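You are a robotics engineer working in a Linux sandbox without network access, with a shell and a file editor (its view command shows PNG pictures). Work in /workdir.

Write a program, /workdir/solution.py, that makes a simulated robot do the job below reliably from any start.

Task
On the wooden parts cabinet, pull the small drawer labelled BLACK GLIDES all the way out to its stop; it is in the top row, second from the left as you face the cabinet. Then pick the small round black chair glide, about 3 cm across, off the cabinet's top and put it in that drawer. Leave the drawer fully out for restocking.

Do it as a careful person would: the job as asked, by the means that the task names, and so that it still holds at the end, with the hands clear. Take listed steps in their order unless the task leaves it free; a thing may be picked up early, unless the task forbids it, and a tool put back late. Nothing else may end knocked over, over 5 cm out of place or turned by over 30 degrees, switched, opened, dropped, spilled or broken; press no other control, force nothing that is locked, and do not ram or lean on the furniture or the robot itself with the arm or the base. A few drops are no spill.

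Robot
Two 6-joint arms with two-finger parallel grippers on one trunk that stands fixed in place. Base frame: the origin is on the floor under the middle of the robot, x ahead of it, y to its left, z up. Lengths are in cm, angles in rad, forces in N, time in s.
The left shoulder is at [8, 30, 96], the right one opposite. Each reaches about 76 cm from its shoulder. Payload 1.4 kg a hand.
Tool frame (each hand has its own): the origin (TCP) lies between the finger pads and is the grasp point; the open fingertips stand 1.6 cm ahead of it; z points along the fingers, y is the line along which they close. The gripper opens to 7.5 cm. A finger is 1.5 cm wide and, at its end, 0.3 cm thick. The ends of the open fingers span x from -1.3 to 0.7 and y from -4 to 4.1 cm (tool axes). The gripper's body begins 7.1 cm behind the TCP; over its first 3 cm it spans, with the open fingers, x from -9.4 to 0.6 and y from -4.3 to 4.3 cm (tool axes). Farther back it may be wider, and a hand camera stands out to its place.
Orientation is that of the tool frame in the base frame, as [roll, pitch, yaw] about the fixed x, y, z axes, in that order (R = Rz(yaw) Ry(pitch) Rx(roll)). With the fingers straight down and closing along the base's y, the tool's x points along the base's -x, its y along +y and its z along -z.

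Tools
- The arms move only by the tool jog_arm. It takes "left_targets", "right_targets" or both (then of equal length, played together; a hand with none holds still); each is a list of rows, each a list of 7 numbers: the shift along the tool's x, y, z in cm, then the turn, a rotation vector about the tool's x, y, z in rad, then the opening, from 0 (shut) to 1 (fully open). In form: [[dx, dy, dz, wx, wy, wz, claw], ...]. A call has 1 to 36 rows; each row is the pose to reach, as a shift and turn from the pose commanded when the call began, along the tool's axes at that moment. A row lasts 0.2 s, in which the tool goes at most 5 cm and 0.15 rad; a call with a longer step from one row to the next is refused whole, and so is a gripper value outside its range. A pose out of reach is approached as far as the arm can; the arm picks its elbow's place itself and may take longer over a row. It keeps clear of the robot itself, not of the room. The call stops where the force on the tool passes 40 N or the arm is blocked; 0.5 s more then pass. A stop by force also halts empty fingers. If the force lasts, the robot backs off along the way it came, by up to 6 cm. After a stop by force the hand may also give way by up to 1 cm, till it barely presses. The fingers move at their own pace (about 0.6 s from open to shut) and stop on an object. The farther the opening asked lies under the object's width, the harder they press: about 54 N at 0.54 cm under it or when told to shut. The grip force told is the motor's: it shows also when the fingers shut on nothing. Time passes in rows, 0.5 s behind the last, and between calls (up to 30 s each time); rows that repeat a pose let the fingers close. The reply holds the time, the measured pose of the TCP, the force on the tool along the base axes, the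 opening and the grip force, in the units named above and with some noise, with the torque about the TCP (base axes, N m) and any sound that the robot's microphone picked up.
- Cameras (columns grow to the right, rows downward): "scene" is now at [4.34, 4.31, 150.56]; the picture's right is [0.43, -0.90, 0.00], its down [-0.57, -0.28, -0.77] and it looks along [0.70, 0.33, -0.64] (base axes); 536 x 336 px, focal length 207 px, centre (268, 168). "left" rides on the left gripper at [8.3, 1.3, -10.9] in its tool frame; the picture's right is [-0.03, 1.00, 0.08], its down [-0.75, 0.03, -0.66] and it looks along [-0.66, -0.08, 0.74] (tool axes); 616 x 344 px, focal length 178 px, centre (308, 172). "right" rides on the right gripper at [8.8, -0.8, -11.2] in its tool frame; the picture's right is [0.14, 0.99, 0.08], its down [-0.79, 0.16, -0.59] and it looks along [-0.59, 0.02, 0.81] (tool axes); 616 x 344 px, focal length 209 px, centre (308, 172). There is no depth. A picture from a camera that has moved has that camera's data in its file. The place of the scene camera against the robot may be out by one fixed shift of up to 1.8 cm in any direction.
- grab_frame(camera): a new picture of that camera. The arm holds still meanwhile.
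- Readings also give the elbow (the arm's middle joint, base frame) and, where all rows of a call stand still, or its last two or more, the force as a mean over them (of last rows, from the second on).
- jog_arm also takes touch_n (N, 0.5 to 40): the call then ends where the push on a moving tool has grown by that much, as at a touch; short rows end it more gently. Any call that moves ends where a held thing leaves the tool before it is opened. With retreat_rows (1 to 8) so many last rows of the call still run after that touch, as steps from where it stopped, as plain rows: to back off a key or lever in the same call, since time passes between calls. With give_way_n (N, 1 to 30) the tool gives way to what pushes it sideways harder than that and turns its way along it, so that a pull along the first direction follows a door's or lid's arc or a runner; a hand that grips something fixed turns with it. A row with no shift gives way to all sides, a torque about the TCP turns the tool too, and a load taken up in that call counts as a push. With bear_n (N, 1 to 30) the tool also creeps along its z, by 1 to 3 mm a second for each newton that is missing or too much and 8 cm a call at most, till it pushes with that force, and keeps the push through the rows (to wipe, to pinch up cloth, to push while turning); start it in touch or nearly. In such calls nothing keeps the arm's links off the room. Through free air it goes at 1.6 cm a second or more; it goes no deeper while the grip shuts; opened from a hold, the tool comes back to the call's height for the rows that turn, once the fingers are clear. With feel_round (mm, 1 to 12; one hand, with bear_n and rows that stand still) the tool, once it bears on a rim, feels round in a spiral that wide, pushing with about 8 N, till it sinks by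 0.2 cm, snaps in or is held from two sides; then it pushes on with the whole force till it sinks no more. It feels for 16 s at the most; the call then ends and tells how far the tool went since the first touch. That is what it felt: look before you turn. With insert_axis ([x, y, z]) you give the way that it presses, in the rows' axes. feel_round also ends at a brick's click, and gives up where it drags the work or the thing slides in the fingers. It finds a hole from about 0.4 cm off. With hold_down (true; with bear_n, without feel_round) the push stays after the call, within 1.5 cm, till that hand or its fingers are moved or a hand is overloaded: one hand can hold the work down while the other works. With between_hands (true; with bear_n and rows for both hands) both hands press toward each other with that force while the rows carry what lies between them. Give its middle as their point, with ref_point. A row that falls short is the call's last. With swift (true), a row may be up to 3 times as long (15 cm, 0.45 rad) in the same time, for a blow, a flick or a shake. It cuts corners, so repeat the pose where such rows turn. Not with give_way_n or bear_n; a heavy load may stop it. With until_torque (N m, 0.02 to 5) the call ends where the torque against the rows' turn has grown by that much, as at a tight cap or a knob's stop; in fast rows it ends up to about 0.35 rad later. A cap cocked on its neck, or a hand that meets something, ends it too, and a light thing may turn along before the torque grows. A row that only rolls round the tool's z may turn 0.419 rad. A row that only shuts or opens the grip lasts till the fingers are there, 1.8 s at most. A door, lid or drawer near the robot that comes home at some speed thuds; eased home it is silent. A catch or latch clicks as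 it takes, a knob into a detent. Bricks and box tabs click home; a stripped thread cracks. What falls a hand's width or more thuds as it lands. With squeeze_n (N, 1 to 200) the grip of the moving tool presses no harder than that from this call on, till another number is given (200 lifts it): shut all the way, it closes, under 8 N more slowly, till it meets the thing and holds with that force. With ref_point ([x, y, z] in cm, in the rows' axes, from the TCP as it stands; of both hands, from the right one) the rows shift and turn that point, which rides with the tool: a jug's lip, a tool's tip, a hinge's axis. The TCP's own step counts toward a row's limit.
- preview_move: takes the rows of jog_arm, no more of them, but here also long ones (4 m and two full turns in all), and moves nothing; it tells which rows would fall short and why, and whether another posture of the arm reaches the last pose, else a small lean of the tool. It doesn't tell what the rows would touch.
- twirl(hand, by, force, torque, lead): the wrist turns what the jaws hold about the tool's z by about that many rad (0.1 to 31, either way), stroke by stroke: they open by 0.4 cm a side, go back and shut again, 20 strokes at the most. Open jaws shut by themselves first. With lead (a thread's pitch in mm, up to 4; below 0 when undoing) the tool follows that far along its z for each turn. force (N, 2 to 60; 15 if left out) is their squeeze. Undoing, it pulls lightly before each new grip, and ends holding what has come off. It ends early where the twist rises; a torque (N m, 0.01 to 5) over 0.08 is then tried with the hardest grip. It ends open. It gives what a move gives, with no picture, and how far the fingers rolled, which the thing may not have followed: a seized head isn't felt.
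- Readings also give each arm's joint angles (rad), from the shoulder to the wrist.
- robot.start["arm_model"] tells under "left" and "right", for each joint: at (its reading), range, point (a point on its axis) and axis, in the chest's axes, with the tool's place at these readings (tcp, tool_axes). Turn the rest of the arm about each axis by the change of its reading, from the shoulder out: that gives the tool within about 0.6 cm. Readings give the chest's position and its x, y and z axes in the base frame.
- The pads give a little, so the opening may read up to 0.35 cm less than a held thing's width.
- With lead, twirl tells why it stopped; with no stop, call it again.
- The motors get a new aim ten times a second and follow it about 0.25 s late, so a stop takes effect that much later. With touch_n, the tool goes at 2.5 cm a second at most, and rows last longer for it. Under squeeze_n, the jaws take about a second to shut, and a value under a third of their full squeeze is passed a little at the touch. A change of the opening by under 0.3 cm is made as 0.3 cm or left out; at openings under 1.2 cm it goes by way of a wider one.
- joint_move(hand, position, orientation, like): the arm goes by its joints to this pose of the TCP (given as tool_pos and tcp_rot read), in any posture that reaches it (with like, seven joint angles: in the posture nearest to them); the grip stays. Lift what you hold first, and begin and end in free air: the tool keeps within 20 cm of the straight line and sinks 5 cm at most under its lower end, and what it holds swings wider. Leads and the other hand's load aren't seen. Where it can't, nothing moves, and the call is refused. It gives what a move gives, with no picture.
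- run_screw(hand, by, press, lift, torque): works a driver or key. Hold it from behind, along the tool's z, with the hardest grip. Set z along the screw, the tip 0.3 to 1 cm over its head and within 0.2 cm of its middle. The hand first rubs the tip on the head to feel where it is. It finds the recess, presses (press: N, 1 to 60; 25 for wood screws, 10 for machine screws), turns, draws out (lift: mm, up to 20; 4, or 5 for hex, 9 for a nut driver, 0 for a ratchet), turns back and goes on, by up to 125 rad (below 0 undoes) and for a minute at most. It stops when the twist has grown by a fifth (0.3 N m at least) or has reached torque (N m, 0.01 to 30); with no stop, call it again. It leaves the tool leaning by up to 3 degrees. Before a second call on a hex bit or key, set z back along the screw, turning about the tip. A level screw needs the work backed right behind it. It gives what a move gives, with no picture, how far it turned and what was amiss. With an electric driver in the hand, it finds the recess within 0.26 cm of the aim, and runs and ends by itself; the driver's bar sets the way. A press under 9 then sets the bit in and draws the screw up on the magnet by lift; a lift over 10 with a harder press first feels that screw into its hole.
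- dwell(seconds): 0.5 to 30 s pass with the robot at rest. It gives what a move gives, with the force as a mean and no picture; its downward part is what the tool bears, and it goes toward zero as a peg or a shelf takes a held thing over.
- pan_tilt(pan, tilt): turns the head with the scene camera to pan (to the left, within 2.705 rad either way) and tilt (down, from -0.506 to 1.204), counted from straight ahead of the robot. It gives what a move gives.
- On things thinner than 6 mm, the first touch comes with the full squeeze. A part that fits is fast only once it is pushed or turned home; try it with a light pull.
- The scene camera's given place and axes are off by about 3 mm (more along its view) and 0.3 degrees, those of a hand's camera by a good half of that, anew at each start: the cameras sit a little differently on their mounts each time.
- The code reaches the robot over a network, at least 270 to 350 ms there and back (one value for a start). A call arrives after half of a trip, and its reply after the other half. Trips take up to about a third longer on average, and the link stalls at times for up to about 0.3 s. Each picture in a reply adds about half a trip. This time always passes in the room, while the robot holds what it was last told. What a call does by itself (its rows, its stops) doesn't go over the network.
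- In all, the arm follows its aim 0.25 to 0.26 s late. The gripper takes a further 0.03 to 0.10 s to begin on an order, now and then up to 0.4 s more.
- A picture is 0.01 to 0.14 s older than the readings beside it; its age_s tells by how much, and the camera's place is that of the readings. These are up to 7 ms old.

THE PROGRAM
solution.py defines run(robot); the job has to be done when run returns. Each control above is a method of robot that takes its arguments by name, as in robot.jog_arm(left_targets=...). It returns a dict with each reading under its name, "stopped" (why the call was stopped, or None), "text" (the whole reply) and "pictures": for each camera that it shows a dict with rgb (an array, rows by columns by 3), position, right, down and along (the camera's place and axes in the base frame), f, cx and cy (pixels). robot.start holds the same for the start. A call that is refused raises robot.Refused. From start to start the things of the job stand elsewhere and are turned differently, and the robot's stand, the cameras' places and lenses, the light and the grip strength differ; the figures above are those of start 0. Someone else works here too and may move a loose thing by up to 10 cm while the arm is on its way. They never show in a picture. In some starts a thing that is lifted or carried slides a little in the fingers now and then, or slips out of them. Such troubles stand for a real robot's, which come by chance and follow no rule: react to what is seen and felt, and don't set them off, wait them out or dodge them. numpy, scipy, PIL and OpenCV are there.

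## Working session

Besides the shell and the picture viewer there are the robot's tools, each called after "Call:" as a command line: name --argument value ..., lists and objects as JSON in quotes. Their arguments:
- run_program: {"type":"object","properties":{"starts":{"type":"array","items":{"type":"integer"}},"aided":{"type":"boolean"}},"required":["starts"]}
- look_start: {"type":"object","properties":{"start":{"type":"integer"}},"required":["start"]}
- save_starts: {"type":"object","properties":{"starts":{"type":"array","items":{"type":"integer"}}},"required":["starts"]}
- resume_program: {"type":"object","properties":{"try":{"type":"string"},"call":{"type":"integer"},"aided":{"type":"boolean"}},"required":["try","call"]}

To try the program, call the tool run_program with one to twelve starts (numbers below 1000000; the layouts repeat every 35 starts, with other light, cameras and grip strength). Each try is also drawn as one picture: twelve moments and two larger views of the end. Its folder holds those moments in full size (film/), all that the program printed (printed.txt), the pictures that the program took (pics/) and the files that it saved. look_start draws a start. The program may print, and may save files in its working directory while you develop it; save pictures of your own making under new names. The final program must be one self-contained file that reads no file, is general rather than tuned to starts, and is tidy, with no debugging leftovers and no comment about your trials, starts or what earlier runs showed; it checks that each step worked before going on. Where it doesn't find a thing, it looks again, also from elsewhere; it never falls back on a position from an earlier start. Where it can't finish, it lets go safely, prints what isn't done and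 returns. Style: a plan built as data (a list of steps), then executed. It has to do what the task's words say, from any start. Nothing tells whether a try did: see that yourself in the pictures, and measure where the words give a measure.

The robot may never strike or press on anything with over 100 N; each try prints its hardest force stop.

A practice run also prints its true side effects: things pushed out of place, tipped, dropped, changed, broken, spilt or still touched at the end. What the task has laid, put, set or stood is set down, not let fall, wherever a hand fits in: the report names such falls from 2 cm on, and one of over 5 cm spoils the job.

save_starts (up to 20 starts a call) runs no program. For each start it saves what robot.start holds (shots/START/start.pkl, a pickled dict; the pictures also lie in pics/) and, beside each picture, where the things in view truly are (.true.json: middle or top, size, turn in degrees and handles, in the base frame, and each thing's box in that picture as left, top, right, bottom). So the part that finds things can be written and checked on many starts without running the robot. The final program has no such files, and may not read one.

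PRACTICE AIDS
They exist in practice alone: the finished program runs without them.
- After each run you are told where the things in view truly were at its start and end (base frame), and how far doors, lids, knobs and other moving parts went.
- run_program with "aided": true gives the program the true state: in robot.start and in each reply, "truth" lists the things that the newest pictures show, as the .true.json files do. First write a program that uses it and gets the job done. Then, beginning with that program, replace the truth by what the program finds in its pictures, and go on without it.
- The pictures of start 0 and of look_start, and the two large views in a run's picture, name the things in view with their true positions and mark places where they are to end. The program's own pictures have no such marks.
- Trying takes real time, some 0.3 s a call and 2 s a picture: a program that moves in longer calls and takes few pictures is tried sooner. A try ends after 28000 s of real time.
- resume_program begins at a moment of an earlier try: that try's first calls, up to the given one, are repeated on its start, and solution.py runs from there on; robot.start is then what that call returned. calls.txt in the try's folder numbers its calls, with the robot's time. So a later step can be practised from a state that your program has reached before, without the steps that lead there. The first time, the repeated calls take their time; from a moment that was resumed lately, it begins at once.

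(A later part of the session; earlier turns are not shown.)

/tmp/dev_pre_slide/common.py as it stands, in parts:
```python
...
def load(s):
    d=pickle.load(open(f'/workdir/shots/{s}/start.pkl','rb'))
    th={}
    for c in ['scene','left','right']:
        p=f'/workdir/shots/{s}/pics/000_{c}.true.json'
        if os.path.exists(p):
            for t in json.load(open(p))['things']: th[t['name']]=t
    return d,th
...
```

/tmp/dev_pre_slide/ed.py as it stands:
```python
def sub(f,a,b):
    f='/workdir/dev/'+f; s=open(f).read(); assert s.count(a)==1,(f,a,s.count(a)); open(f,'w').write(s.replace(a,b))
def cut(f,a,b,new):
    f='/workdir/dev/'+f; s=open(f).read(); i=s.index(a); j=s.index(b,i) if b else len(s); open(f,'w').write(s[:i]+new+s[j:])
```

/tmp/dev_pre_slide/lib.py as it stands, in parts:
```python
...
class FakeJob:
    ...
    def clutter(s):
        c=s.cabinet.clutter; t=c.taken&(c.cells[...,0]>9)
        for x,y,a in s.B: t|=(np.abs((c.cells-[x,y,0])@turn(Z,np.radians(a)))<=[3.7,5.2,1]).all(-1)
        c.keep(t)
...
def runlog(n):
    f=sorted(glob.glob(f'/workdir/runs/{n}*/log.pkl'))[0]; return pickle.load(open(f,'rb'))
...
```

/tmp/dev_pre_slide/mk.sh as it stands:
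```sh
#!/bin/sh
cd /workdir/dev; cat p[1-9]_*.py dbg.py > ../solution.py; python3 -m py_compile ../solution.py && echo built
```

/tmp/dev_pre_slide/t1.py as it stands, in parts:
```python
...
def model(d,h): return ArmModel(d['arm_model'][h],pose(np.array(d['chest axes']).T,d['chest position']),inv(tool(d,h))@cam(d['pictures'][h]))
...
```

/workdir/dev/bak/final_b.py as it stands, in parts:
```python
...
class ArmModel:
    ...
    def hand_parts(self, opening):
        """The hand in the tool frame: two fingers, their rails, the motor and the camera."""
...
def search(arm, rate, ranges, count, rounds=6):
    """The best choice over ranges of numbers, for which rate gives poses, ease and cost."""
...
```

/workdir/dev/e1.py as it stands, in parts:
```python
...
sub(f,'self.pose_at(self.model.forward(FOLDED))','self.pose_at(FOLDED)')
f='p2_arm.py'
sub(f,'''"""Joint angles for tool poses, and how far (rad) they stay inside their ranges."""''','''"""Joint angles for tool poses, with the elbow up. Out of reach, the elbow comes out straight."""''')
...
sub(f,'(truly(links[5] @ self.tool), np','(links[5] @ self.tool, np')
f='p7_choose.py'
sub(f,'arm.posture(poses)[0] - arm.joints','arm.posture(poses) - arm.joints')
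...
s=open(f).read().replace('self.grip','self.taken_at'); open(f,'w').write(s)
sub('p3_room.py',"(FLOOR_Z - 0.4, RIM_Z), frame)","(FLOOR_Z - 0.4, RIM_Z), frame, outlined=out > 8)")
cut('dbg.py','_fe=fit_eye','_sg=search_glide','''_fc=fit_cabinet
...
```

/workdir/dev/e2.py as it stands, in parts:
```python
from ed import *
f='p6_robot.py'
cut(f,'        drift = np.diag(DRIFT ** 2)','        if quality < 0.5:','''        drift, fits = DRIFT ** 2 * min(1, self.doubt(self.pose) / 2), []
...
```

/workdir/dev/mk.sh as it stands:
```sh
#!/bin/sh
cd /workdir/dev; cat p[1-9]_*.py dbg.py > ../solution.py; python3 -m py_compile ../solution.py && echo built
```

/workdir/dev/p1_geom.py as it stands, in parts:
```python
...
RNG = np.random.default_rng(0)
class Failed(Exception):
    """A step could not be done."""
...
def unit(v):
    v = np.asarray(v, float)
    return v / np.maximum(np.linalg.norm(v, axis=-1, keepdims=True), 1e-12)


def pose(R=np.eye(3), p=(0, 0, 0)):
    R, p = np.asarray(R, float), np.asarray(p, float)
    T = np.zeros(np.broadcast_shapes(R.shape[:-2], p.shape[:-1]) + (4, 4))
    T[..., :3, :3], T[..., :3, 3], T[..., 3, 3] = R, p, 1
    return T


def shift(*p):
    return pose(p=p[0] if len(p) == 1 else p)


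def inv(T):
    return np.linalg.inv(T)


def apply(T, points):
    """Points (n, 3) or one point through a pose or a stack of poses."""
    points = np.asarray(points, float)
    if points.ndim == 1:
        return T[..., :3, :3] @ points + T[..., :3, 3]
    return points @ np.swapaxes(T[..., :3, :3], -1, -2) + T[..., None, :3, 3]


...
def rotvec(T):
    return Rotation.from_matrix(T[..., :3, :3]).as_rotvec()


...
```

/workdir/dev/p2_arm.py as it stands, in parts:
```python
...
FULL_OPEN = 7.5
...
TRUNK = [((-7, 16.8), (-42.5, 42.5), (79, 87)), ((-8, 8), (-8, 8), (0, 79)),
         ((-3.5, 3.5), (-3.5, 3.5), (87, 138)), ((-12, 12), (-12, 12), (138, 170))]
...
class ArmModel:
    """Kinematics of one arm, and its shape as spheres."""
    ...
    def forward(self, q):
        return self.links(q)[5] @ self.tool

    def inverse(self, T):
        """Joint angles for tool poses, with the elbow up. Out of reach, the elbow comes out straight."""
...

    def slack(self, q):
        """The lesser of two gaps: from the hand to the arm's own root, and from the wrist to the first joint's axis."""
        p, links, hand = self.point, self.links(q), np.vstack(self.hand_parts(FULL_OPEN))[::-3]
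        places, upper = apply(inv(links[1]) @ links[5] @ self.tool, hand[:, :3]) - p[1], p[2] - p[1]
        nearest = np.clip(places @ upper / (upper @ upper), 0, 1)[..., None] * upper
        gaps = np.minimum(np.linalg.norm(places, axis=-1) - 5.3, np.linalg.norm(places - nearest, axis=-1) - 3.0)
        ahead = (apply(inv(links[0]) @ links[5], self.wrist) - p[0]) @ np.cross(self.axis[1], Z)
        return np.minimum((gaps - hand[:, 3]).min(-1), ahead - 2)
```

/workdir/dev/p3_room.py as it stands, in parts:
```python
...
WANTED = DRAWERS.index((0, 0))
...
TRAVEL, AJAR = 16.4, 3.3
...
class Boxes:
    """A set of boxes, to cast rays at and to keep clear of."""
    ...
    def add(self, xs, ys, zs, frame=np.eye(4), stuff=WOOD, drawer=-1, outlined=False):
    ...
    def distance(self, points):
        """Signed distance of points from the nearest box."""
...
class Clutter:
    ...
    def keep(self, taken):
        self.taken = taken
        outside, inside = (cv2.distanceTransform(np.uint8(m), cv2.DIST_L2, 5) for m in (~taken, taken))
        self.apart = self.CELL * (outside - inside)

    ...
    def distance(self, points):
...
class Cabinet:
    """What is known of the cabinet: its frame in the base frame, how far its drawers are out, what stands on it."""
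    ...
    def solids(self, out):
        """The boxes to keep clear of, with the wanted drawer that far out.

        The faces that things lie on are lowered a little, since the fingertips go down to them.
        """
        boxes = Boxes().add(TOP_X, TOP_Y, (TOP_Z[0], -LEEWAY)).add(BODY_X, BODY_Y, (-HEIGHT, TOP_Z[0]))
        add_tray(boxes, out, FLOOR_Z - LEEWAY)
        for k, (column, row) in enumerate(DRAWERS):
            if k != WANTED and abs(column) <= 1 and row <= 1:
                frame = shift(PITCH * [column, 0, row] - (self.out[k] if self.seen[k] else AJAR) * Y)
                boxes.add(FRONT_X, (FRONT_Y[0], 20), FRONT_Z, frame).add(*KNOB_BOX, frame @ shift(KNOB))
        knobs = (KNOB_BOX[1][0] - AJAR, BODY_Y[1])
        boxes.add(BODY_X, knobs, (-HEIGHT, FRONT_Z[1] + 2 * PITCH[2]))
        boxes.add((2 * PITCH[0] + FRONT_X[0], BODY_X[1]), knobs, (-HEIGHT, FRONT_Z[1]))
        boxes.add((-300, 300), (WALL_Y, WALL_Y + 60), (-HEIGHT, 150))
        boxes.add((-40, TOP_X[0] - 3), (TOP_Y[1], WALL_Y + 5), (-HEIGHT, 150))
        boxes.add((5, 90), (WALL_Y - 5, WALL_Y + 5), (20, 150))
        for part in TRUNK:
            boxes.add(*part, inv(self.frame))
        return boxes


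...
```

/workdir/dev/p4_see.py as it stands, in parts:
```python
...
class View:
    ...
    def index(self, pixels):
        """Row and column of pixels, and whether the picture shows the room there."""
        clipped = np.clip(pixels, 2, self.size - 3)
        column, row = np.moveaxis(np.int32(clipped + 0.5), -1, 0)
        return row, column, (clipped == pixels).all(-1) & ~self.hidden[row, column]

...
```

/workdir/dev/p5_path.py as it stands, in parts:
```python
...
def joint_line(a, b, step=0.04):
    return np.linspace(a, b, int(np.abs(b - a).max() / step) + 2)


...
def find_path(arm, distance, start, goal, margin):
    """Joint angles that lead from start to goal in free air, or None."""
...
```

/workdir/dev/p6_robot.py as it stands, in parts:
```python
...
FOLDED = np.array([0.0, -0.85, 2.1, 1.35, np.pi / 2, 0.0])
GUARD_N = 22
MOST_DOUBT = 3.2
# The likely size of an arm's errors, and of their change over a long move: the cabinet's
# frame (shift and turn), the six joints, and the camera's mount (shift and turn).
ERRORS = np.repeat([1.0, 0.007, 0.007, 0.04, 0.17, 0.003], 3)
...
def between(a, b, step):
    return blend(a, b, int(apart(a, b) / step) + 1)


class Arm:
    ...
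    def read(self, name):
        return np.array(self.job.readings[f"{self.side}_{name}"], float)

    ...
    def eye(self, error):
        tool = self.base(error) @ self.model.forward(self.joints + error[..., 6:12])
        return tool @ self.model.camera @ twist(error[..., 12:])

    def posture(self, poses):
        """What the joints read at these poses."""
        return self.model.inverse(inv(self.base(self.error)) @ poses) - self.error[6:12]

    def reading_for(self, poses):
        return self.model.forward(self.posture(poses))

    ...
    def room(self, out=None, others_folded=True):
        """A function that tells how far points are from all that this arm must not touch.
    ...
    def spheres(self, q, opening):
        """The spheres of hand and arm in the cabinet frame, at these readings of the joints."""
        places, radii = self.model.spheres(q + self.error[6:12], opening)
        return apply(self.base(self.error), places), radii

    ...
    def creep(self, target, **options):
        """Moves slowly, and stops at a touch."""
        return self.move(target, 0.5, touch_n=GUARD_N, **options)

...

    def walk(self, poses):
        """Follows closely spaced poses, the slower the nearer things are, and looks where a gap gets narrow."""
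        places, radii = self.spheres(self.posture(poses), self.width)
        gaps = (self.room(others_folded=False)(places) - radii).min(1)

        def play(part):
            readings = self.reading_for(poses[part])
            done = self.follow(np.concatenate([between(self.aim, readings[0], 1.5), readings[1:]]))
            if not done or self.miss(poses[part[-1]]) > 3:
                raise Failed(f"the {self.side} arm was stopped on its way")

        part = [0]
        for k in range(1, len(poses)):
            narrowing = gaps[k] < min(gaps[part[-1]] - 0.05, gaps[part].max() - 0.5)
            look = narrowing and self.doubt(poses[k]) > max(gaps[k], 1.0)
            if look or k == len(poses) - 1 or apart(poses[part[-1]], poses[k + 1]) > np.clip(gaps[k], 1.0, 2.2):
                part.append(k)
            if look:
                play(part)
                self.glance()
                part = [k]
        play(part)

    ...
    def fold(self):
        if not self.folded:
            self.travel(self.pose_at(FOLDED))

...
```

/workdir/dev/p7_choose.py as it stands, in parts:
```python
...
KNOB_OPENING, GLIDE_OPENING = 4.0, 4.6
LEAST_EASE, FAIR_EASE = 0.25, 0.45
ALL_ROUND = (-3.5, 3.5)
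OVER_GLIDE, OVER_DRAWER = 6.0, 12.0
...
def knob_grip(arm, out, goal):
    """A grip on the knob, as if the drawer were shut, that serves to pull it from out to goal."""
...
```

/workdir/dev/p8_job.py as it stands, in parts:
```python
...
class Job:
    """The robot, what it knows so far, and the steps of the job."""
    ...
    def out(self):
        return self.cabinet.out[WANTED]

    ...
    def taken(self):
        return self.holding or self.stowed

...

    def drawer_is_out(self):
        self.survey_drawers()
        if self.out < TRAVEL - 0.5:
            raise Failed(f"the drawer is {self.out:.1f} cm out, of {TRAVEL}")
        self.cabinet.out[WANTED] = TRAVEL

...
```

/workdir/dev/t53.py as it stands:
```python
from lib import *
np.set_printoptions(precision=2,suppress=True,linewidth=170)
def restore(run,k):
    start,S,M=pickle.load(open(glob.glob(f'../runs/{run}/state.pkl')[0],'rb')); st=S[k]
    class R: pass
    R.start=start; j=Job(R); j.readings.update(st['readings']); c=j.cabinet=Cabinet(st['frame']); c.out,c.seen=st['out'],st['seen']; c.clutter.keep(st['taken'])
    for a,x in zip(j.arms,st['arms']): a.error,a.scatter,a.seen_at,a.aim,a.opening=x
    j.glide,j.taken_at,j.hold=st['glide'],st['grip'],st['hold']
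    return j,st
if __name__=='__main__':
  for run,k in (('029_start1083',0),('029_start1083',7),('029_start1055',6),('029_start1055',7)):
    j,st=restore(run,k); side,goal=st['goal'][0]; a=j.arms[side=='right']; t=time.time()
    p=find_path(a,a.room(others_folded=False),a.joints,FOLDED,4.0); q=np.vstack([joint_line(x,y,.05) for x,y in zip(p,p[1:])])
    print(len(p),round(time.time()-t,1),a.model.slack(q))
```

View /workdir/runs/037_start2122/film.png

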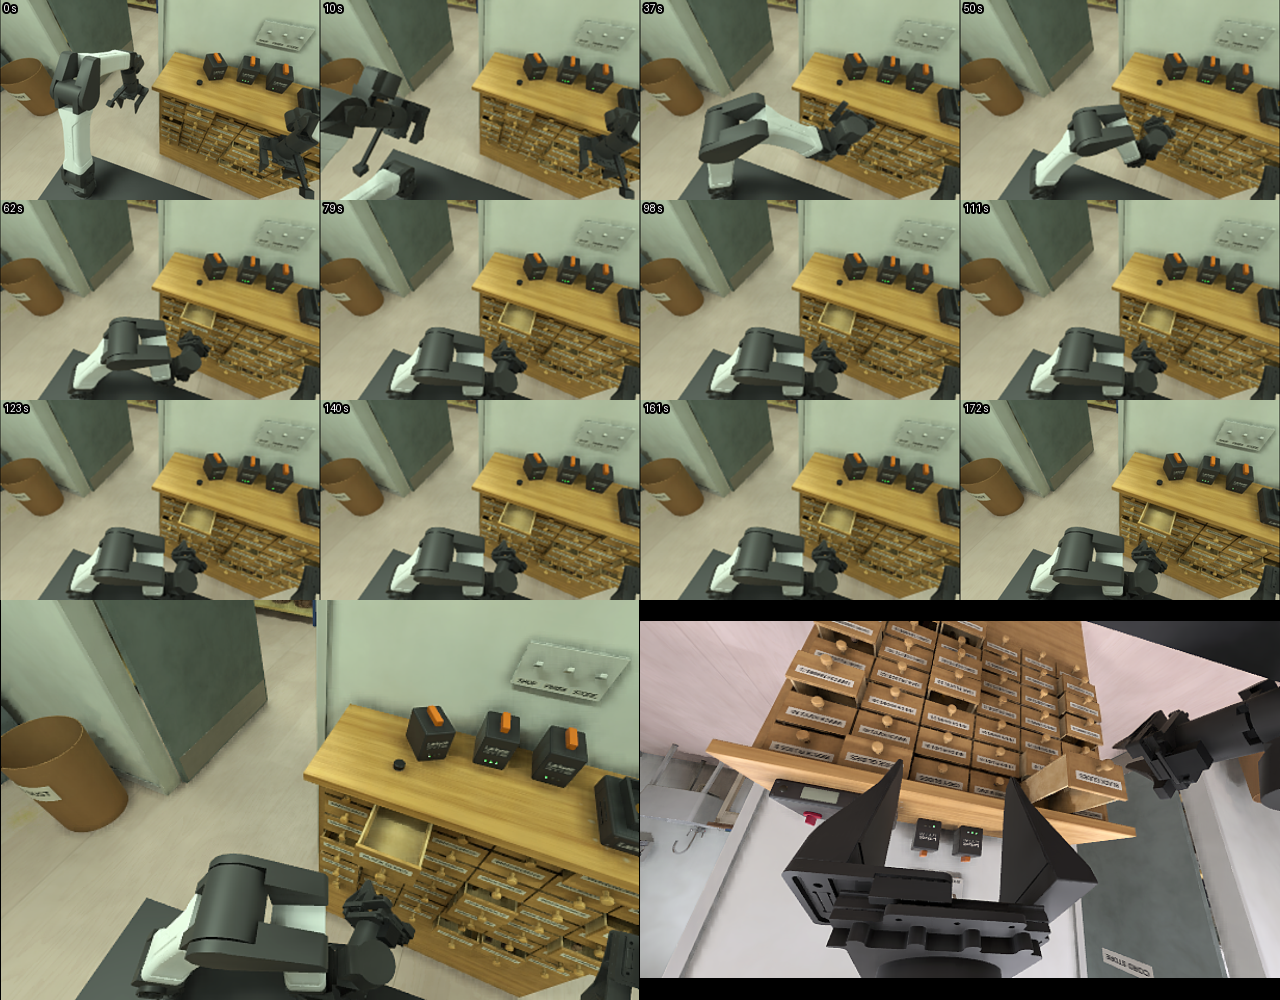

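```bash
cd /workdir/runs/037_start2122; awk '{printf "%s:%s%s ", $1,$2,($4=="grab_frame"?"G":"")}' calls.txt | cut -c1-800; echo; ls pics/*.png | sed 's/pics.//' | paste -sd' ' | cut -c1-400; cd ../../dev; ./mk.sh
```

```text
1:0.4G 2:10.4 3:14.3 4:22.6 5:24.8 6:25.1G 7:37.0 8:39.1 9:39.4G 10:45.1 11:47.5 12:47.8G 13:50.5 14:50.8G 15:53.2 16:54.6 17:56.0 18:57.0 19:58.8 20:62.2 21:63.4 22:64.6 23:65.8 24:67.0 25:68.2 26:69.4 27:71.0 28:73.1 29:79.2 30:85.7 31:91.7 32:97.5 33:104.3 34:110.8 35:116.7 36:122.9 37:130.1 38:135.5 39:140.2 40:145.4 41:150.6 42:156.1 43:161.1 44:166.4 45:172.1 

000_left.png 000_right.png 000_scene.png 001_scene.png 008_left.png 012_left.png 016_left.png 019_left.png
built
```

```bash
cd /workdir; cat > solution.py <<'E'
def run(robot):
    s=robot.start
    print([k for k in s if not k.startswith(('left','right'))], s['stopped'])
    print('\n'.join(l for l in s['text'].split('\n') if not l.startswith(('right','chest','head'))))
E
```

```text
(no output)
```

Call:
resume_program --try "037_start2122" --call 29

```text
start 2122: the program ran to its end; ended at 79 s after 0 calls; force stops 0; side effects: none; picture: runs/038_start2122/film.png
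truly, at the start (base frame, cm): black glides drawer middle [60.3, -2.8, 86.9], slid to 3.16 (shut 0.0, open 16.4); felt glide middle [59.2, 1.8, 95.9], turned 115.0 degrees; beige glides drawer middle [56.5, -44.7, 86.9], slid to 2.62 (shut 0.0, open 16.4); grey glides drawer middle [60.6, -31.0, 86.9], slid to 0.0 (shut 0.0, open 16.4); beech plugs sixteen drawer middle [60.6, -31.0, 78.4], slid to 0.0 (shut 0.0, open 16.4); white glides drawer middle [64.9, 10.7, 86.9], slid to 0.0 (shut 0.0, open 16.4); beech plugs ten drawer middle [64.9, 10.7, 78.4], slid to 0.0 (shut 0.0, open 16.4); beech keys forty drawer middle [59.1, -45.0, 78.4], slid to 0.0 (shut 0.0, open 16.4); brown glides drawer middle [62.0, -17.1, 86.9], slid to 0.0 (shut 0.0, open 16.4); battery charger middle [57.6, -50.5, 98.2], turned -96.0 degrees; beech knobs twenty-five drawer middle [60.6, -31.0, 69.9], slid to 0.0 (shut 0.0, open 16.4); beech plugs fourteen drawer middle [62.0, -17.1, 78.4], slid to 0.0 (shut 0.0, open 16.4); beech keys sixty drawer middle [64.9, 10.7, 69.9], slid to 0.0 (shut 0.0, open 16.4); size ten oak plug middle [54.2, -32.8, 60.3], turned -95.0 degrees; beech knobs thirty drawer middle [59.1, -45.0, 69.9], slid to 0.0 (shut 0.0, open 16.4); size ten oak plug middle [54.6, -28.0, 60.3], turned -95.0 degrees
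truly, at the end (base frame, cm): 
truly, parts that move: black glides drawer slides from 0 (shut) to 164 (open) mm: 31.6 at the start, 31.6 to 31.6 on the way, 31.6 at the end; beige glides drawer slides from 0 (shut) to 164 (open) mm: 26.2 at the start, 26.2 to 26.2 on the way, 26.2 at the end; grey glides drawer slides from 0 (shut) to 164 (open) mm: 0 at the start, 0 to 0 on the way, 0 at the end; beech plugs sixteen drawer slides from 0 (shut) to 164 (open) mm: 0 at the start, 0 to 0 on the way, 0 at the end; white glides drawer slides from 0 (shut) to 164 (open) mm: 0 at the start, 0 to 0 on the way, 0 at the end; beech plugs ten drawer slides from 0 (shut) to 164 (open) mm: 0 at the start, 0 to 0 on the way, 0 at the end; beech keys forty drawer slides from 0 (shut) to 164 (open) mm: 0 at the start, 0 to 0 on the way, 0 at the end; brown glides drawer slides from 0 (shut) to 164 (open) mm: 0 at the start, 0 to 0 on the way, 0 at the end
['stopped', 'text', 't', 'chest position', 'chest axes', 'head pan, tilt', 'pictures', 'arm_model'] None
t: 79.2
left_tool_pos: [29.75, -0.0, 87.16]
left_tcp_rot: [1.747, 0.973, 1.543]
left_contact_force: [0.7, -1.2, -3.8]
left_wrist_torque: [0.0, 0.0, -0.02]
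left_width: 4.03
left_grasp_force: 0.0
left_joint angles: [1.326, 0.562, 0.0, 2.529, -1.281, 2.71, -0.372]
left_elbow: [9.92, 14.41, 118.31]
left hand out of reach, approached as far as the arm can: row 2 (row 2: the arm would meet the robot's body; short by 1.3 cm and 0.035 rad)
left joints allow a turn about the tool's z of: [0.873, 0.0]
```

```bash
cd /workdir/dev; cat > x5.py <<'E'


import pickle,re
def run(robot):
    st=pickle.load(open('/workdir/runs/033_start1072/state.pkl','rb'))[0] if False else None
    s=dict(robot.start)
    def rd(): return pose(Rotation.from_euler('xyz',s['left_tcp_rot']).as_matrix(),s['left_tool_pos'])
    m=ArmModel(s['arm_model']['left'],pose(np.array(s['chest axes']).T,s['chest position']),shift(8.3,1.3,-10.9))
    def rows(T): c=inv(rd())@T; return np.c_[c[:,:3,3],rotvec(c),np.full(len(c),.53)].tolist()
    q0=m.inverse(rd())
    s.update(robot.jog_arm(left_targets=rows(between(rd(),shift(1,0,9)@rd(),1)))); print([l for l in s['text'].split('\n') if 'reach' in l],s['left_tool_pos'])
    q1=m.inverse(rd()); out=[]; plate=Boxes().add(*TRUNK[0])
    while len(out)<160:
        g=np.clip(q0+RNG.normal(size=6)*[.3,.25,.3,.6,.6,1.0],m.low+.1,m.high-.1); q=np.linspace(q1,g,200)
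        P,r=m.spheres(q,4.); d=(plate.distance(P)-r).min(1)
        if d.min()>-1.5: continue
        a,b=np.argmax(d<5.5),np.argmax(d<-1.5)
        if m.slack(q[:b]).min()<2: continue
        qq=np.vstack([np.linspace(q1,q[a],7)[1:],np.linspace(q[a],q[b],30)])
        t=robot.preview_move(left_targets=rows(m.forward(qq)))['text']
        out.append((qq,t))
    print(out[0][1][:500])
    pickle.dump((dict(robot.start,pictures=None),q0,q1,out),open('x5.pkl','wb'))
E
cat p[1-9]_*.py x5.py > ../solution.py
```

```text
(no output)
```

Call:
resume_program --try "037_start2122" --call 29

```text
start 2122: the program ran to its end; ended at 131 s after 161 calls; force stops 0; side effects: none; picture: runs/039_start2122/film.png
truly, at the start (base frame, cm): black glides drawer middle [60.3, -2.8, 86.9], slid to 3.16 (shut 0.0, open 16.4); felt glide middle [59.2, 1.8, 95.9], turned 115.0 degrees; beige glides drawer middle [56.5, -44.7, 86.9], slid to 2.62 (shut 0.0, open 16.4); grey glides drawer middle [60.6, -31.0, 86.9], slid to 0.0 (shut 0.0, open 16.4); beech plugs sixteen drawer middle [60.6, -31.0, 78.4], slid to 0.0 (shut 0.0, open 16.4); white glides drawer middle [64.9, 10.7, 86.9], slid to 0.0 (shut 0.0, open 16.4); beech plugs ten drawer middle [64.9, 10.7, 78.4], slid to 0.0 (shut 0.0, open 16.4); beech keys forty drawer middle [59.1, -45.0, 78.4], slid to 0.0 (shut 0.0, open 16.4); brown glides drawer middle [62.0, -17.1, 86.9], slid to 0.0 (shut 0.0, open 16.4); battery charger middle [57.6, -50.5, 98.2], turned -96.0 degrees; beech knobs twenty-five drawer middle [60.6, -31.0, 69.9], slid to 0.0 (shut 0.0, open 16.4); beech plugs fourteen drawer middle [62.0, -17.1, 78.4], slid to 0.0 (shut 0.0, open 16.4); beech keys sixty drawer middle [64.9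, 10.7, 69.9], slid to 0.0 (shut 0.0, open 16.4); size ten oak plug middle [54.2, -32.8, 60.3], turned -95.0 degrees; beech knobs thirty drawer middle [59.1, -45.0, 69.9], slid to 0.0 (shut 0.0, open 16.4); size ten oak plug middle [54.6, -28.0, 60.3], turned -95.0 degrees
truly, at the end (base frame, cm): black glides drawer middle [47.2, -1.5, 86.9], slid to 16.4 (shut 0.0, open 16.4); felt glide middle [59.2, 1.8, 95.9], turned 115.0 degrees; cab a top [48.2, -1.6, 84.9], turned -96.0 degrees; beech plugs twelve drawer middle [60.5, -2.9, 78.4], slid to 2.98 (shut 0.0, open 16.4); white glides drawer middle [64.9, 10.7, 86.9], slid to 0.0 (shut 0.0, open 16.4); brown glides drawer middle [62.0, -17.1, 86.9], slid to 0.0 (shut 0.0, open 16.4); speaker battery middle [68.3, -3.0, 100.1], turned -64.0 degrees; beech plugs ten drawer middle [64.9, 10.7, 78.4], slid to 0.0 (shut 0.0, open 16.4); beech plugs fourteen drawer middle [62.0, -17.1, 78.4], slid to 0.0 (shut 0.0, open 16.4); beech keys seventy drawer middle [63.5, -3.2, 69.9], slid to 0.0 (shut 0.0, open 16.4); beech keys sixty drawer middle [64.9, 10.7, 69.9], slid to 0.0 (shut 0.0, open 16.4); beech knobs twenty drawer middle [62.0, -17.1, 69.9], slid to 0.0 (shut 0.0, open 16.4); speaker battery middle [70.8, -18.0, 100.1], turned -93.0 degrees; grey glides drawer middle [60.6, -31.0, 86.9], slid to 0.0 (shut 0.0, open 16.4); beige glides drawer middle [56.5, -44.7, 86.9], slid to 2.62 (shut 0.0, open 16.4); battery charger middle [57.6, -50.5, 98.2], turned -96.0 degrees
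truly, parts that move: black glides drawer slides from 0 (shut) to 164 (open) mm: 31.6 at the start, 31.6 to 164 on the way, 164 at the end; beige glides drawer slides from 0 (shut) to 164 (open) mm: 26.2 at the start, 26.2 to 26.2 on the way, 26.2 at the end; grey glides drawer slides from 0 (shut) to 164 (open) mm: 0 at the start, 0 to 0 on the way, 0 at the end; beech plugs sixteen drawer slides from 0 (shut) to 164 (open) mm: 0 at the start, 0 to 0 on the way, 0 at the end; white glides drawer slides from 0 (shut) to 164 (open) mm: 0 at the start, 0 to 0 on the way, 0 at the end; beech plugs ten drawer slides from 0 (shut) to 164 (open) mm: 0 at the start, 0 to 0 on the way, 0 at the end; beech keys forty drawer slides from 0 (shut) to 164 (open) mm: 0 at the start, 0 to 0 on the way, 0 at the end; brown glides drawer slides from 0 (shut) to 164 (open) mm: 0 at the start, 0 to 0 on the way, 0 at the end
[] [30.5, 0.41, 96.02]
left hand would fall short: row 28, 29, 30, 31, 32, 33, 34, 35, 36 (row 28: the arm would meet the robot's body; short by 0.4 cm and 0.0 rad; no clear posture reaches the last pose from here; it does with the tool turned by [0.0, 0.122, -0.227] rad about the base axes)
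```

```bash
cd /workdir/dev; cp bak/final_b.py ../solution.py; cat > t63.py <<'E'
from lib import *
import re,collections
np.set_printoptions(precision=1,suppress=True,linewidth=200)
s,q0,q1,out=pickle.load(open('../runs/039_start2122/x5.pkl','rb'))
m=ArmModel(s['arm_model']['left'],pose(np.array(s['chest axes']).T,s['chest position']),shift(8.3,1.3,-10.9))
plate=Boxes().add(*TRUNK[0]); n=len(np.vstack(m.hand_parts(4)))
def grp(k): return 'hand%d'%np.searchsorted(np.cumsum([len(p) for p in m.hand_parts(4)]),k,'right') if k<n else 'arm%d'%(k-n)
P,r=m.spheres(q0,4.); d=plate.distance(P)-r; print('stuck',q0,m.low,m.high,[(grp(k),round(d[k],1)) for k in np.argsort(d)[:4]],m.slack(q0[None]))
G=collections.defaultdict(list); B=[]
for qq,t in out:
    x=re.search(r"\(row (\d+): ([^;]*)",t)
    if not x: P,r=m.spheres(qq[-1],4.); d=plate.distance(P)-r; G['free',grp(d.argmin())].append(d.min()); continue
    q=qq[int(x[1])-1]; P,r=m.spheres(q,4.); d=plate.distance(P)-r; G[x[2][-12:],grp(d.argmin())].append(d.min()); B.append((q,d.min(),x[2],int(x[1])))
for k,v in G.items(): print(k,len(v),np.percentile(v,[0,25,50,75,90,100]))
for b in sorted(B,key=lambda b:-b[1])[:10]: print(b[0],round(b[1],1),b[2][-12:],b[3],m.slack(b[0][None]))
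E
python3 t63.py
```

```text
stuck [ 1.3  0.6  2.5 -1.3  2.7 -0.4] [-2.6 -1.5  0.4 -1.5  0.  -2.1] [3.  2.1 3.1 1.5 3.1 2.1] [('hand4', np.float64(-0.4)), ('hand4', np.float64(0.4)), ('hand4', np.float64(0.4)), ('hand4', np.float64(0.4))] [20.4]
("robot's body", 'hand4') 48 [-1.5 -1.4 -1.1 -0.9 -0.8 -0.7]
('free', 'hand4') 53 [-1.6 -1.5 -1.5 -1.5 -1.5 -1.5]
('free', 'hand3') 38 [-1.6 -1.6 -1.5 -1.5 -1.5 -1.5]
("robot's body", 'hand2') 3 [-1.6 -1.6 -1.5 -1.4 -1.3 -1.3]
("robot's body", 'arm0') 1 [-1.6 -1.6 -1.6 -1.6 -1.6 -1.6]
('free', 'hand1') 7 [-1.6 -1.6 -1.5 -1.5 -1.5 -1.5]
('free', 'arm0') 4 [-1.6 -1.6 -1.5 -1.5 -1.5 -1.5]
("robot's body", 'hand3') 3 [-1.5 -1.3 -1.  -1.  -1.  -1. ]
("robot's body", 'hand1') 1 [-1.5 -1.5 -1.5 -1.5 -1.5 -1.5]
('free', 'hand2') 2 [-1.6 -1.5 -1.5 -1.5 -1.5 -1.5]
[ 1.3  0.6  2.5 -1.2  2.8 -0.1] -0.7 robot's body 29 [21.]
[ 1.3  0.5  2.4 -0.9  2.7 -0.2] -0.7 robot's body 26 [21.7]
[ 1.3  0.4  2.5 -1.   2.7 -0.2] -0.7 robot's body 25 [21.3]
[ 1.3  0.4  2.6 -0.9  2.8 -0.5] -0.8 robot's body 27 [14.4]
[ 1.1  0.5  2.8 -1.3  2.9 -0.6] -0.8 robot's body 32 [10.9]
[ 1.3  0.4  2.6 -1.   2.6 -0. ] -0.8 robot's body 29 [18.]
[ 1.4  0.5  2.4 -1.1  2.6 -0.3] -0.8 robot's body 28 [22.7]
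[ 1.3  0.4  2.6 -1.2  2.5 -0. ] -0.8 robot's body 29 [18.3]
[ 1.3  0.2  2.5 -0.8  2.5 -0.1] -0.8 robot's body 29 [19.]
[ 1.3  0.4  2.6 -1.   2.6 -0.4] -0.8 robot's body 27 [17.8]
```

```bash
cd /workdir/dev; python3 - <<'E'
from ed import *
cut('p2_arm.py','    def slack(self, q):',None,'''    def slack(self, q):
        """How far these readings are from what the robot refuses.

        That is a hand at the trunk or at the arm's own root, or a wrist behind the first joint's axis.
        """
        p, links, hand = self.point, self.links(q), np.vstack(self.hand_parts(FULL_OPEN))[::-3]
        places, upper = apply(inv(links[1]) @ links[5] @ self.tool, hand[:, :3]) - p[1], p[2] - p[1]
        nearest = np.clip(places @ upper / (upper @ upper), 0, 1)[..., None] * upper
        gaps = np.min([np.linalg.norm(places, axis=-1) - 5.3, np.linalg.norm(places - nearest, axis=-1) - 3.0,
                       add_trunk(Boxes()).distance(apply(links[5] @ self.tool, hand[:, :3])) + 0.5], 0)
        ahead = (apply(inv(links[0]) @ links[5], self.wrist) - p[0]) @ np.cross(self.axis[1], Z)
        return np.minimum((gaps - hand[:, 3]).min(-1), ahead - 2)


''')
sub('p3_room.py','''        for part in TRUNK:
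            boxes.add(*part, inv(self.frame))
        return boxes
''','''        return add_trunk(boxes, inv(self.frame))


def add_trunk(boxes, base=np.eye(4)):
    for part in TRUNK:
        boxes.add(*part, base)
    return boxes
''')
sub('p6_robot.py','''                raise Failed(f"the {self.side} arm was stopped on its way")''','''                self.back_off()
                raise Failed(f"the {self.side} arm was stopped on its way")''')
sub('p6_robot.py','''    def walk(self, poses):''','''    def back_off(self):
        """Shifts the hand a little, toward where the arm has more room."""
        ways = shift(np.multiply.outer(np.arange(5), unit(RNG.normal(size=(24, 3))))) @ self.pose
        ease = self.ease(ways, self.width, self.room(others_folded=False))
        best = ease.mean(0).argmax()
        if ease[1:, best].min() > min(ease[0, best], FAIR_EASE):
            self.creep(ways[-1, best])

    def walk(self, poses):''')
sub('p7_choose.py','LEAST_EASE, FAIR_EASE = 0.25, 0.45\n','')
sub('p6_robot.py','MOST_DOUBT = 3.2\n','MOST_DOUBT = 3.2\nLEAST_EASE, FAIR_EASE = 0.25, 0.45\n')
E
./mk.sh; cat > t64.py <<'E'
from t53 import *
R=[]
for f in sorted(glob.glob('/workdir/runs/03[1-6]_*/state.pkl')+glob.glob('/workdir/runs/029_*/state.pkl')):
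    st,S,M=pickle.load(open(f,'rb')); ms={h:model(st,h) for h in ('left','right')}; d=[]
    for h,_,T,q,*_ in M:
        hand=np.vstack(ms[h].hand_parts(FULL_OPEN))[::-3]; d.append((add_trunk(Boxes()).distance(apply(T,hand[:,:3]))+.5-hand[:,3]).min())
    R.append((round(min(d),1),f.split('/')[3][-4:],round(min(float(m.slack(FOLDED)) for m in ms.values()),1)))
print([(float(a),b) for a,b,c in sorted(R)[:14]],'folded',min(r[2] for r in R))
for n in (17,6,22,16,14,15,3,20):
    j=FakeJob(n); j.fold(); j.clutter(); j.cabinet.seen[:]=True
    print(n,[[round(float(knob_grip(a,o,g).ease),2) for a in j.arms] for o,g in ((0,TRAVEL),(3,TRAVEL),(0,6.5),(6.5,TRAVEL),(11.5,TRAVEL))])
# the stuck posture, with the wrist truly higher than it reads
s,q0,q1,out=pickle.load(open('../runs/039_start2122/x5.pkl','rb'))
j=FakeJob(22); j.fold(); j.clutter(); j.cabinet.seen[:]=True; j.cabinet.out[WANTED]=TRAVEL; a=j.arms[0]
for k in ('left_tool_pos','left_tcp_rot','left_width'): j.readings[k]=s[k]
for e in ([0,0,0],[.08,0,0],[-.08,0,0],[0,.08,.08],[0,-.08,-.08]):
    a.error[9:12]=e; t=time.time(); p=find_path(a,a.room(others_folded=False),a.joints,FOLDED,4.0); q=np.vstack([joint_line(x,y,.05) for x,y in zip(p,p[1:])])
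    a.creep=lambda T:print('  back',(T-a.pose)[:3,3],a.model.slack(a.posture(T)).round(1),end=' '); a.back_off(); print(len(p),round(time.time()-t,1),a.model.slack(q)[:10])
E
python3 t64.py
```

```text
built
[(0.8, '1074'), (1.5, 't190'), (1.6, '1066'), (1.7, 't225'), (1.7, 't260'), (1.8, '1056'), (1.8, '1072'), (1.9, '1067'), (2.0, '1072'), (2.1, '1053'), (2.1, '1065'), (2.1, '1065'), (2.1, '2103'), (2.2, '1077')] folded 2.6
17 [[-0.5, -0.5], [-0.09, -0.1], [0.65, 0.64], [0.56, 0.56], [0.52, 0.54]]
6 [[0.61, 0.65], [0.7, 0.7], [0.96, 1.06], [0.7, 0.72], [0.71, 0.71]]
22 [[0.48, 0.5], [0.74, 0.59], [0.95, 1.04], [0.72, 0.58], [0.72, 0.59]]
16 [[0.43, 0.43], [0.64, 0.55], [0.98, 1.0], [0.64, 0.55], [0.65, 0.55]]
14 [[0.31, 0.95], [0.48, 1.27], [0.94, 1.02], [0.55, 1.3], [1.01, 1.3]]
15 [[0.65, 0.65], [0.88, 0.71], [1.1, 1.16], [0.88, 0.74], [0.9, 0.73]]
3 [[0.59, 0.59], [0.81, 0.83], [1.12, 1.07], [0.82, 0.84], [0.82, 0.84]]
20 [[0.78, 0.96], [1.18, 1.36], [1.05, 1.31], [1.31, 1.36], [1.31, 1.36]]
  back [0.85 3.67 1.35] 4.1 101 12.5 [0.67 0.79 0.79 0.85 0.85 0.91 0.91 0.97 0.97 1.03]Traceback (most recent call last):
  File "/workdir/dev/t64.py", line 17, in <module>
    a.error[9:12]=e; t=time.time(); p=find_path(a,a.room(others_folded=False),a.joints,FOLDED,4.0); q=np.vstack([joint_line(x,y,.05) for x,y in zip(p,p[1:])])
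                                                                                                                                                      ~^^^^
TypeError: 'NoneType' object is not subscriptable
```

```bash
cd /workdir/dev; cat > t65.py <<'E'
from t53 import *
from multiprocessing import Pool
import re
def state(run):
    start,S,M=pickle.load(open(f'../runs/{run}/state.pkl','rb')); _,L=runlog(run); T=open(f'../runs/{run}/log.txt').read()
    i=int(re.search(r'LOOK (\d+)',T[T.index('drawer_is_out'):])[1]); l=L[i-1]
    class R: pass
    R.start=start; j=Job(R); c=j.cabinet=Cabinet(l['frame']); c.out=l['out'].copy(); c.seen[:]=True; c.clutter.keep(np.unpackbits(l['taken'])[:c.clutter.taken.size].reshape(c.clutter.taken.shape)>0)
    FakeJob.fold(j); a=j.arms[l['side']=='right']; a.error=l['prior'][0]; return j,a
def put(j,a,T):
    r=a.reading_for(T); j.readings[a.side+'_tool_pos']=r[:3,3]; j.readings[a.side+'_tcp_rot']=Rotation.from_matrix(r[:3,:3]).as_euler('xyz'); j.readings[a.side+'_width']=4.
def case(run):
    j,a=state(run); o=j.out; out=[]
    for k in range(3):
        j.cabinet.out[WANTED]=o; g=knob_grip(a,o,TRAVEL); j.cabinet.out[WANTED]=TRAVEL
        put(j,a,shift(-(TRAVEL+1.2)*Y+[0,0,(-.8,0,.5)[k]])@g.pose@shift(-3*Z)); t=time.process_time(); room=a.room(others_folded=False)
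        for m in (4,2.5,1.2):
            p=find_path(a,room,a.joints,FOLDED,m)
            if p: break
        q=np.vstack([joint_line(x,y,.02) for x,y in zip(p,p[1:])]); s=a.model.slack(q); P,r=a.spheres(q,4.); d=(room(P)-r).min(1)
        out.append(f'e{g.ease:.2f} m{m} n{len(p)} {time.process_time()-t:.0f}s s{s[0]:.1f}/{s.min():.1f} d{d[0]:.1f}/{d.min():.1f}')
    return run[-4:]+' '+' | '.join(out)
if __name__=='__main__':
  with Pool(2) as p:
    for r in p.map(case,[d.split('/')[-1] for n in (1074,190,1066,1056,1072,1067,1053,1077,1057,1058) for d in sorted(glob.glob(f'../runs/0*_start{n}'))[-1:]],1): print(r)
E
OMP_NUM_THREADS=1 OPENBLAS_NUM_THREADS=1 python3 t65.py
```

```text
1074 e0.69 m4 n104 12s s2.5/2.5 d1.4/1.4 | e0.70 m4 n6 1s s3.2/3.2 d1.9/1.9 | e0.72 m4 n4 0s s3.7/3.5 d2.4/2.4
t190 e0.66 m4 n61 5s s1.9/1.9 d1.7/1.7 | e0.63 m4 n4 0s s2.6/2.6 d2.4/2.4 | e0.68 m4 n4 0s s3.0/3.0 d2.7/2.7
1066 e0.64 m4 n47 4s s1.9/1.9 d1.5/1.5 | e0.65 m4 n29 2s s1.9/1.9 d2.2/2.2 | e0.64 m4 n5 1s s1.9/1.9 d2.4/2.4
1056 e0.72 m2.5 n3 7s s2.1/2.1 d1.0/1.0 | e0.72 m4 n128 17s s3.0/3.0 d1.7/1.7 | e0.70 m2.5 n3 7s s3.4/3.2 d2.0/2.0
1072 e0.67 m4 n60 5s s2.5/2.5 d1.2/1.2 | e0.61 m4 n46 4s s3.1/3.1 d1.8/1.8 | e0.65 m4 n50 4s s4.3/3.1 d2.5/2.5
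1067 e0.58 m4 n3 1s s3.0/3.0 d1.3/1.3 | e0.57 m4 n127 18s s3.1/3.1 d1.5/1.5 | e0.57 m4 n109 12s s3.3/3.2 d1.7/1.7
1053 e0.78 m4 n60 5s s2.0/2.0 d0.9/0.9 | e0.75 m4 n54 5s s2.1/2.1 d1.6/1.6 | e0.78 m4 n44 3s s2.2/2.2 d1.7/1.7
1077 e0.75 m4 n46 3s s2.1/2.1 d1.4/1.4 | e0.73 m4 n4 0s s2.8/2.8 d2.2/2.2 | e0.74 m4 n4 0s s3.4/3.2 d2.7/2.7
1057 e1.32 m4 n80 9s s3.7/3.2 d1.9/1.9 | e1.31 m4 n5 2s s3.8/3.2 d2.6/2.6 | e1.31 m4 n5 1s s3.7/3.2 d2.7/2.7
1058 e1.18 m4 n87 10s s3.2/2.7 d1.9/1.9 | e1.19 m4 n53 5s s3.4/2.7 d1.9/1.9 | e1.18 m4 n46 4s s3.4/2.7 d1.8/1.8
```

```bash
cd /workdir/dev; ls; wc -l p[1-9]_*.py ../solution.py; cat mk.sh
```

```text
bak
bundle.py
c15.pkl
calib.py
common.py
dbg.py
e1.py
e2.py
ed.py
fits.pkl
hard.pkl
hfits.pkl
lc.sh
lg.sh
lib.py
meas.pkl
mk.sh
mont.py
o5.txt
o6.txt
oa.txt
ob.txt
p1_geom.py
p2_arm.py
p3_room.py
p4_see.py
p5_path.py
p6_robot.py
p7_choose.py
p8_job.py
r1.py
sh.py
sh2.py
sh3.py
t1.py
t10.py
t11.py
t12.py
t13.py
t14.py
t15.py
t16.py
t2.py
t20.py
t21.py
t22.py
t23.py
t24.py
t25.py
t26.py
t27.py
t28.py
t29.py
t3.py
t30.py
t31.py
t32.py
t33.py
t34.py
t35.py
t36.py
t37.py
t38.py
t39.py
t4.py
t40.py
t41.py
t42.py
t5.py
t50.py
t51.py
t52.py
t53.py
t54.py
t55.py
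t56.py
t57.py
t58.py
t59.py
t6.py
t60.py
t61.py
t62.py
t63.py
t64.py
t65.py
t7.py
t8.py
t9.py
x1.py
x2.py
x3.py
x4.py
x5.py
xlib.py
zm.py
    87 p1_geom.py
   112 p2_arm.py
   203 p3_room.py
   330 p4_see.py
    79 p5_path.py
   307 p6_robot.py
   243 p7_choose.py
   415 p8_job.py
  1839 ../solution.py
  3615 total
#!/bin/sh
cd /workdir/dev; cat p[1-9]_*.py dbg.py > ../solution.py; python3 -m py_compile ../solution.py && echo built
```

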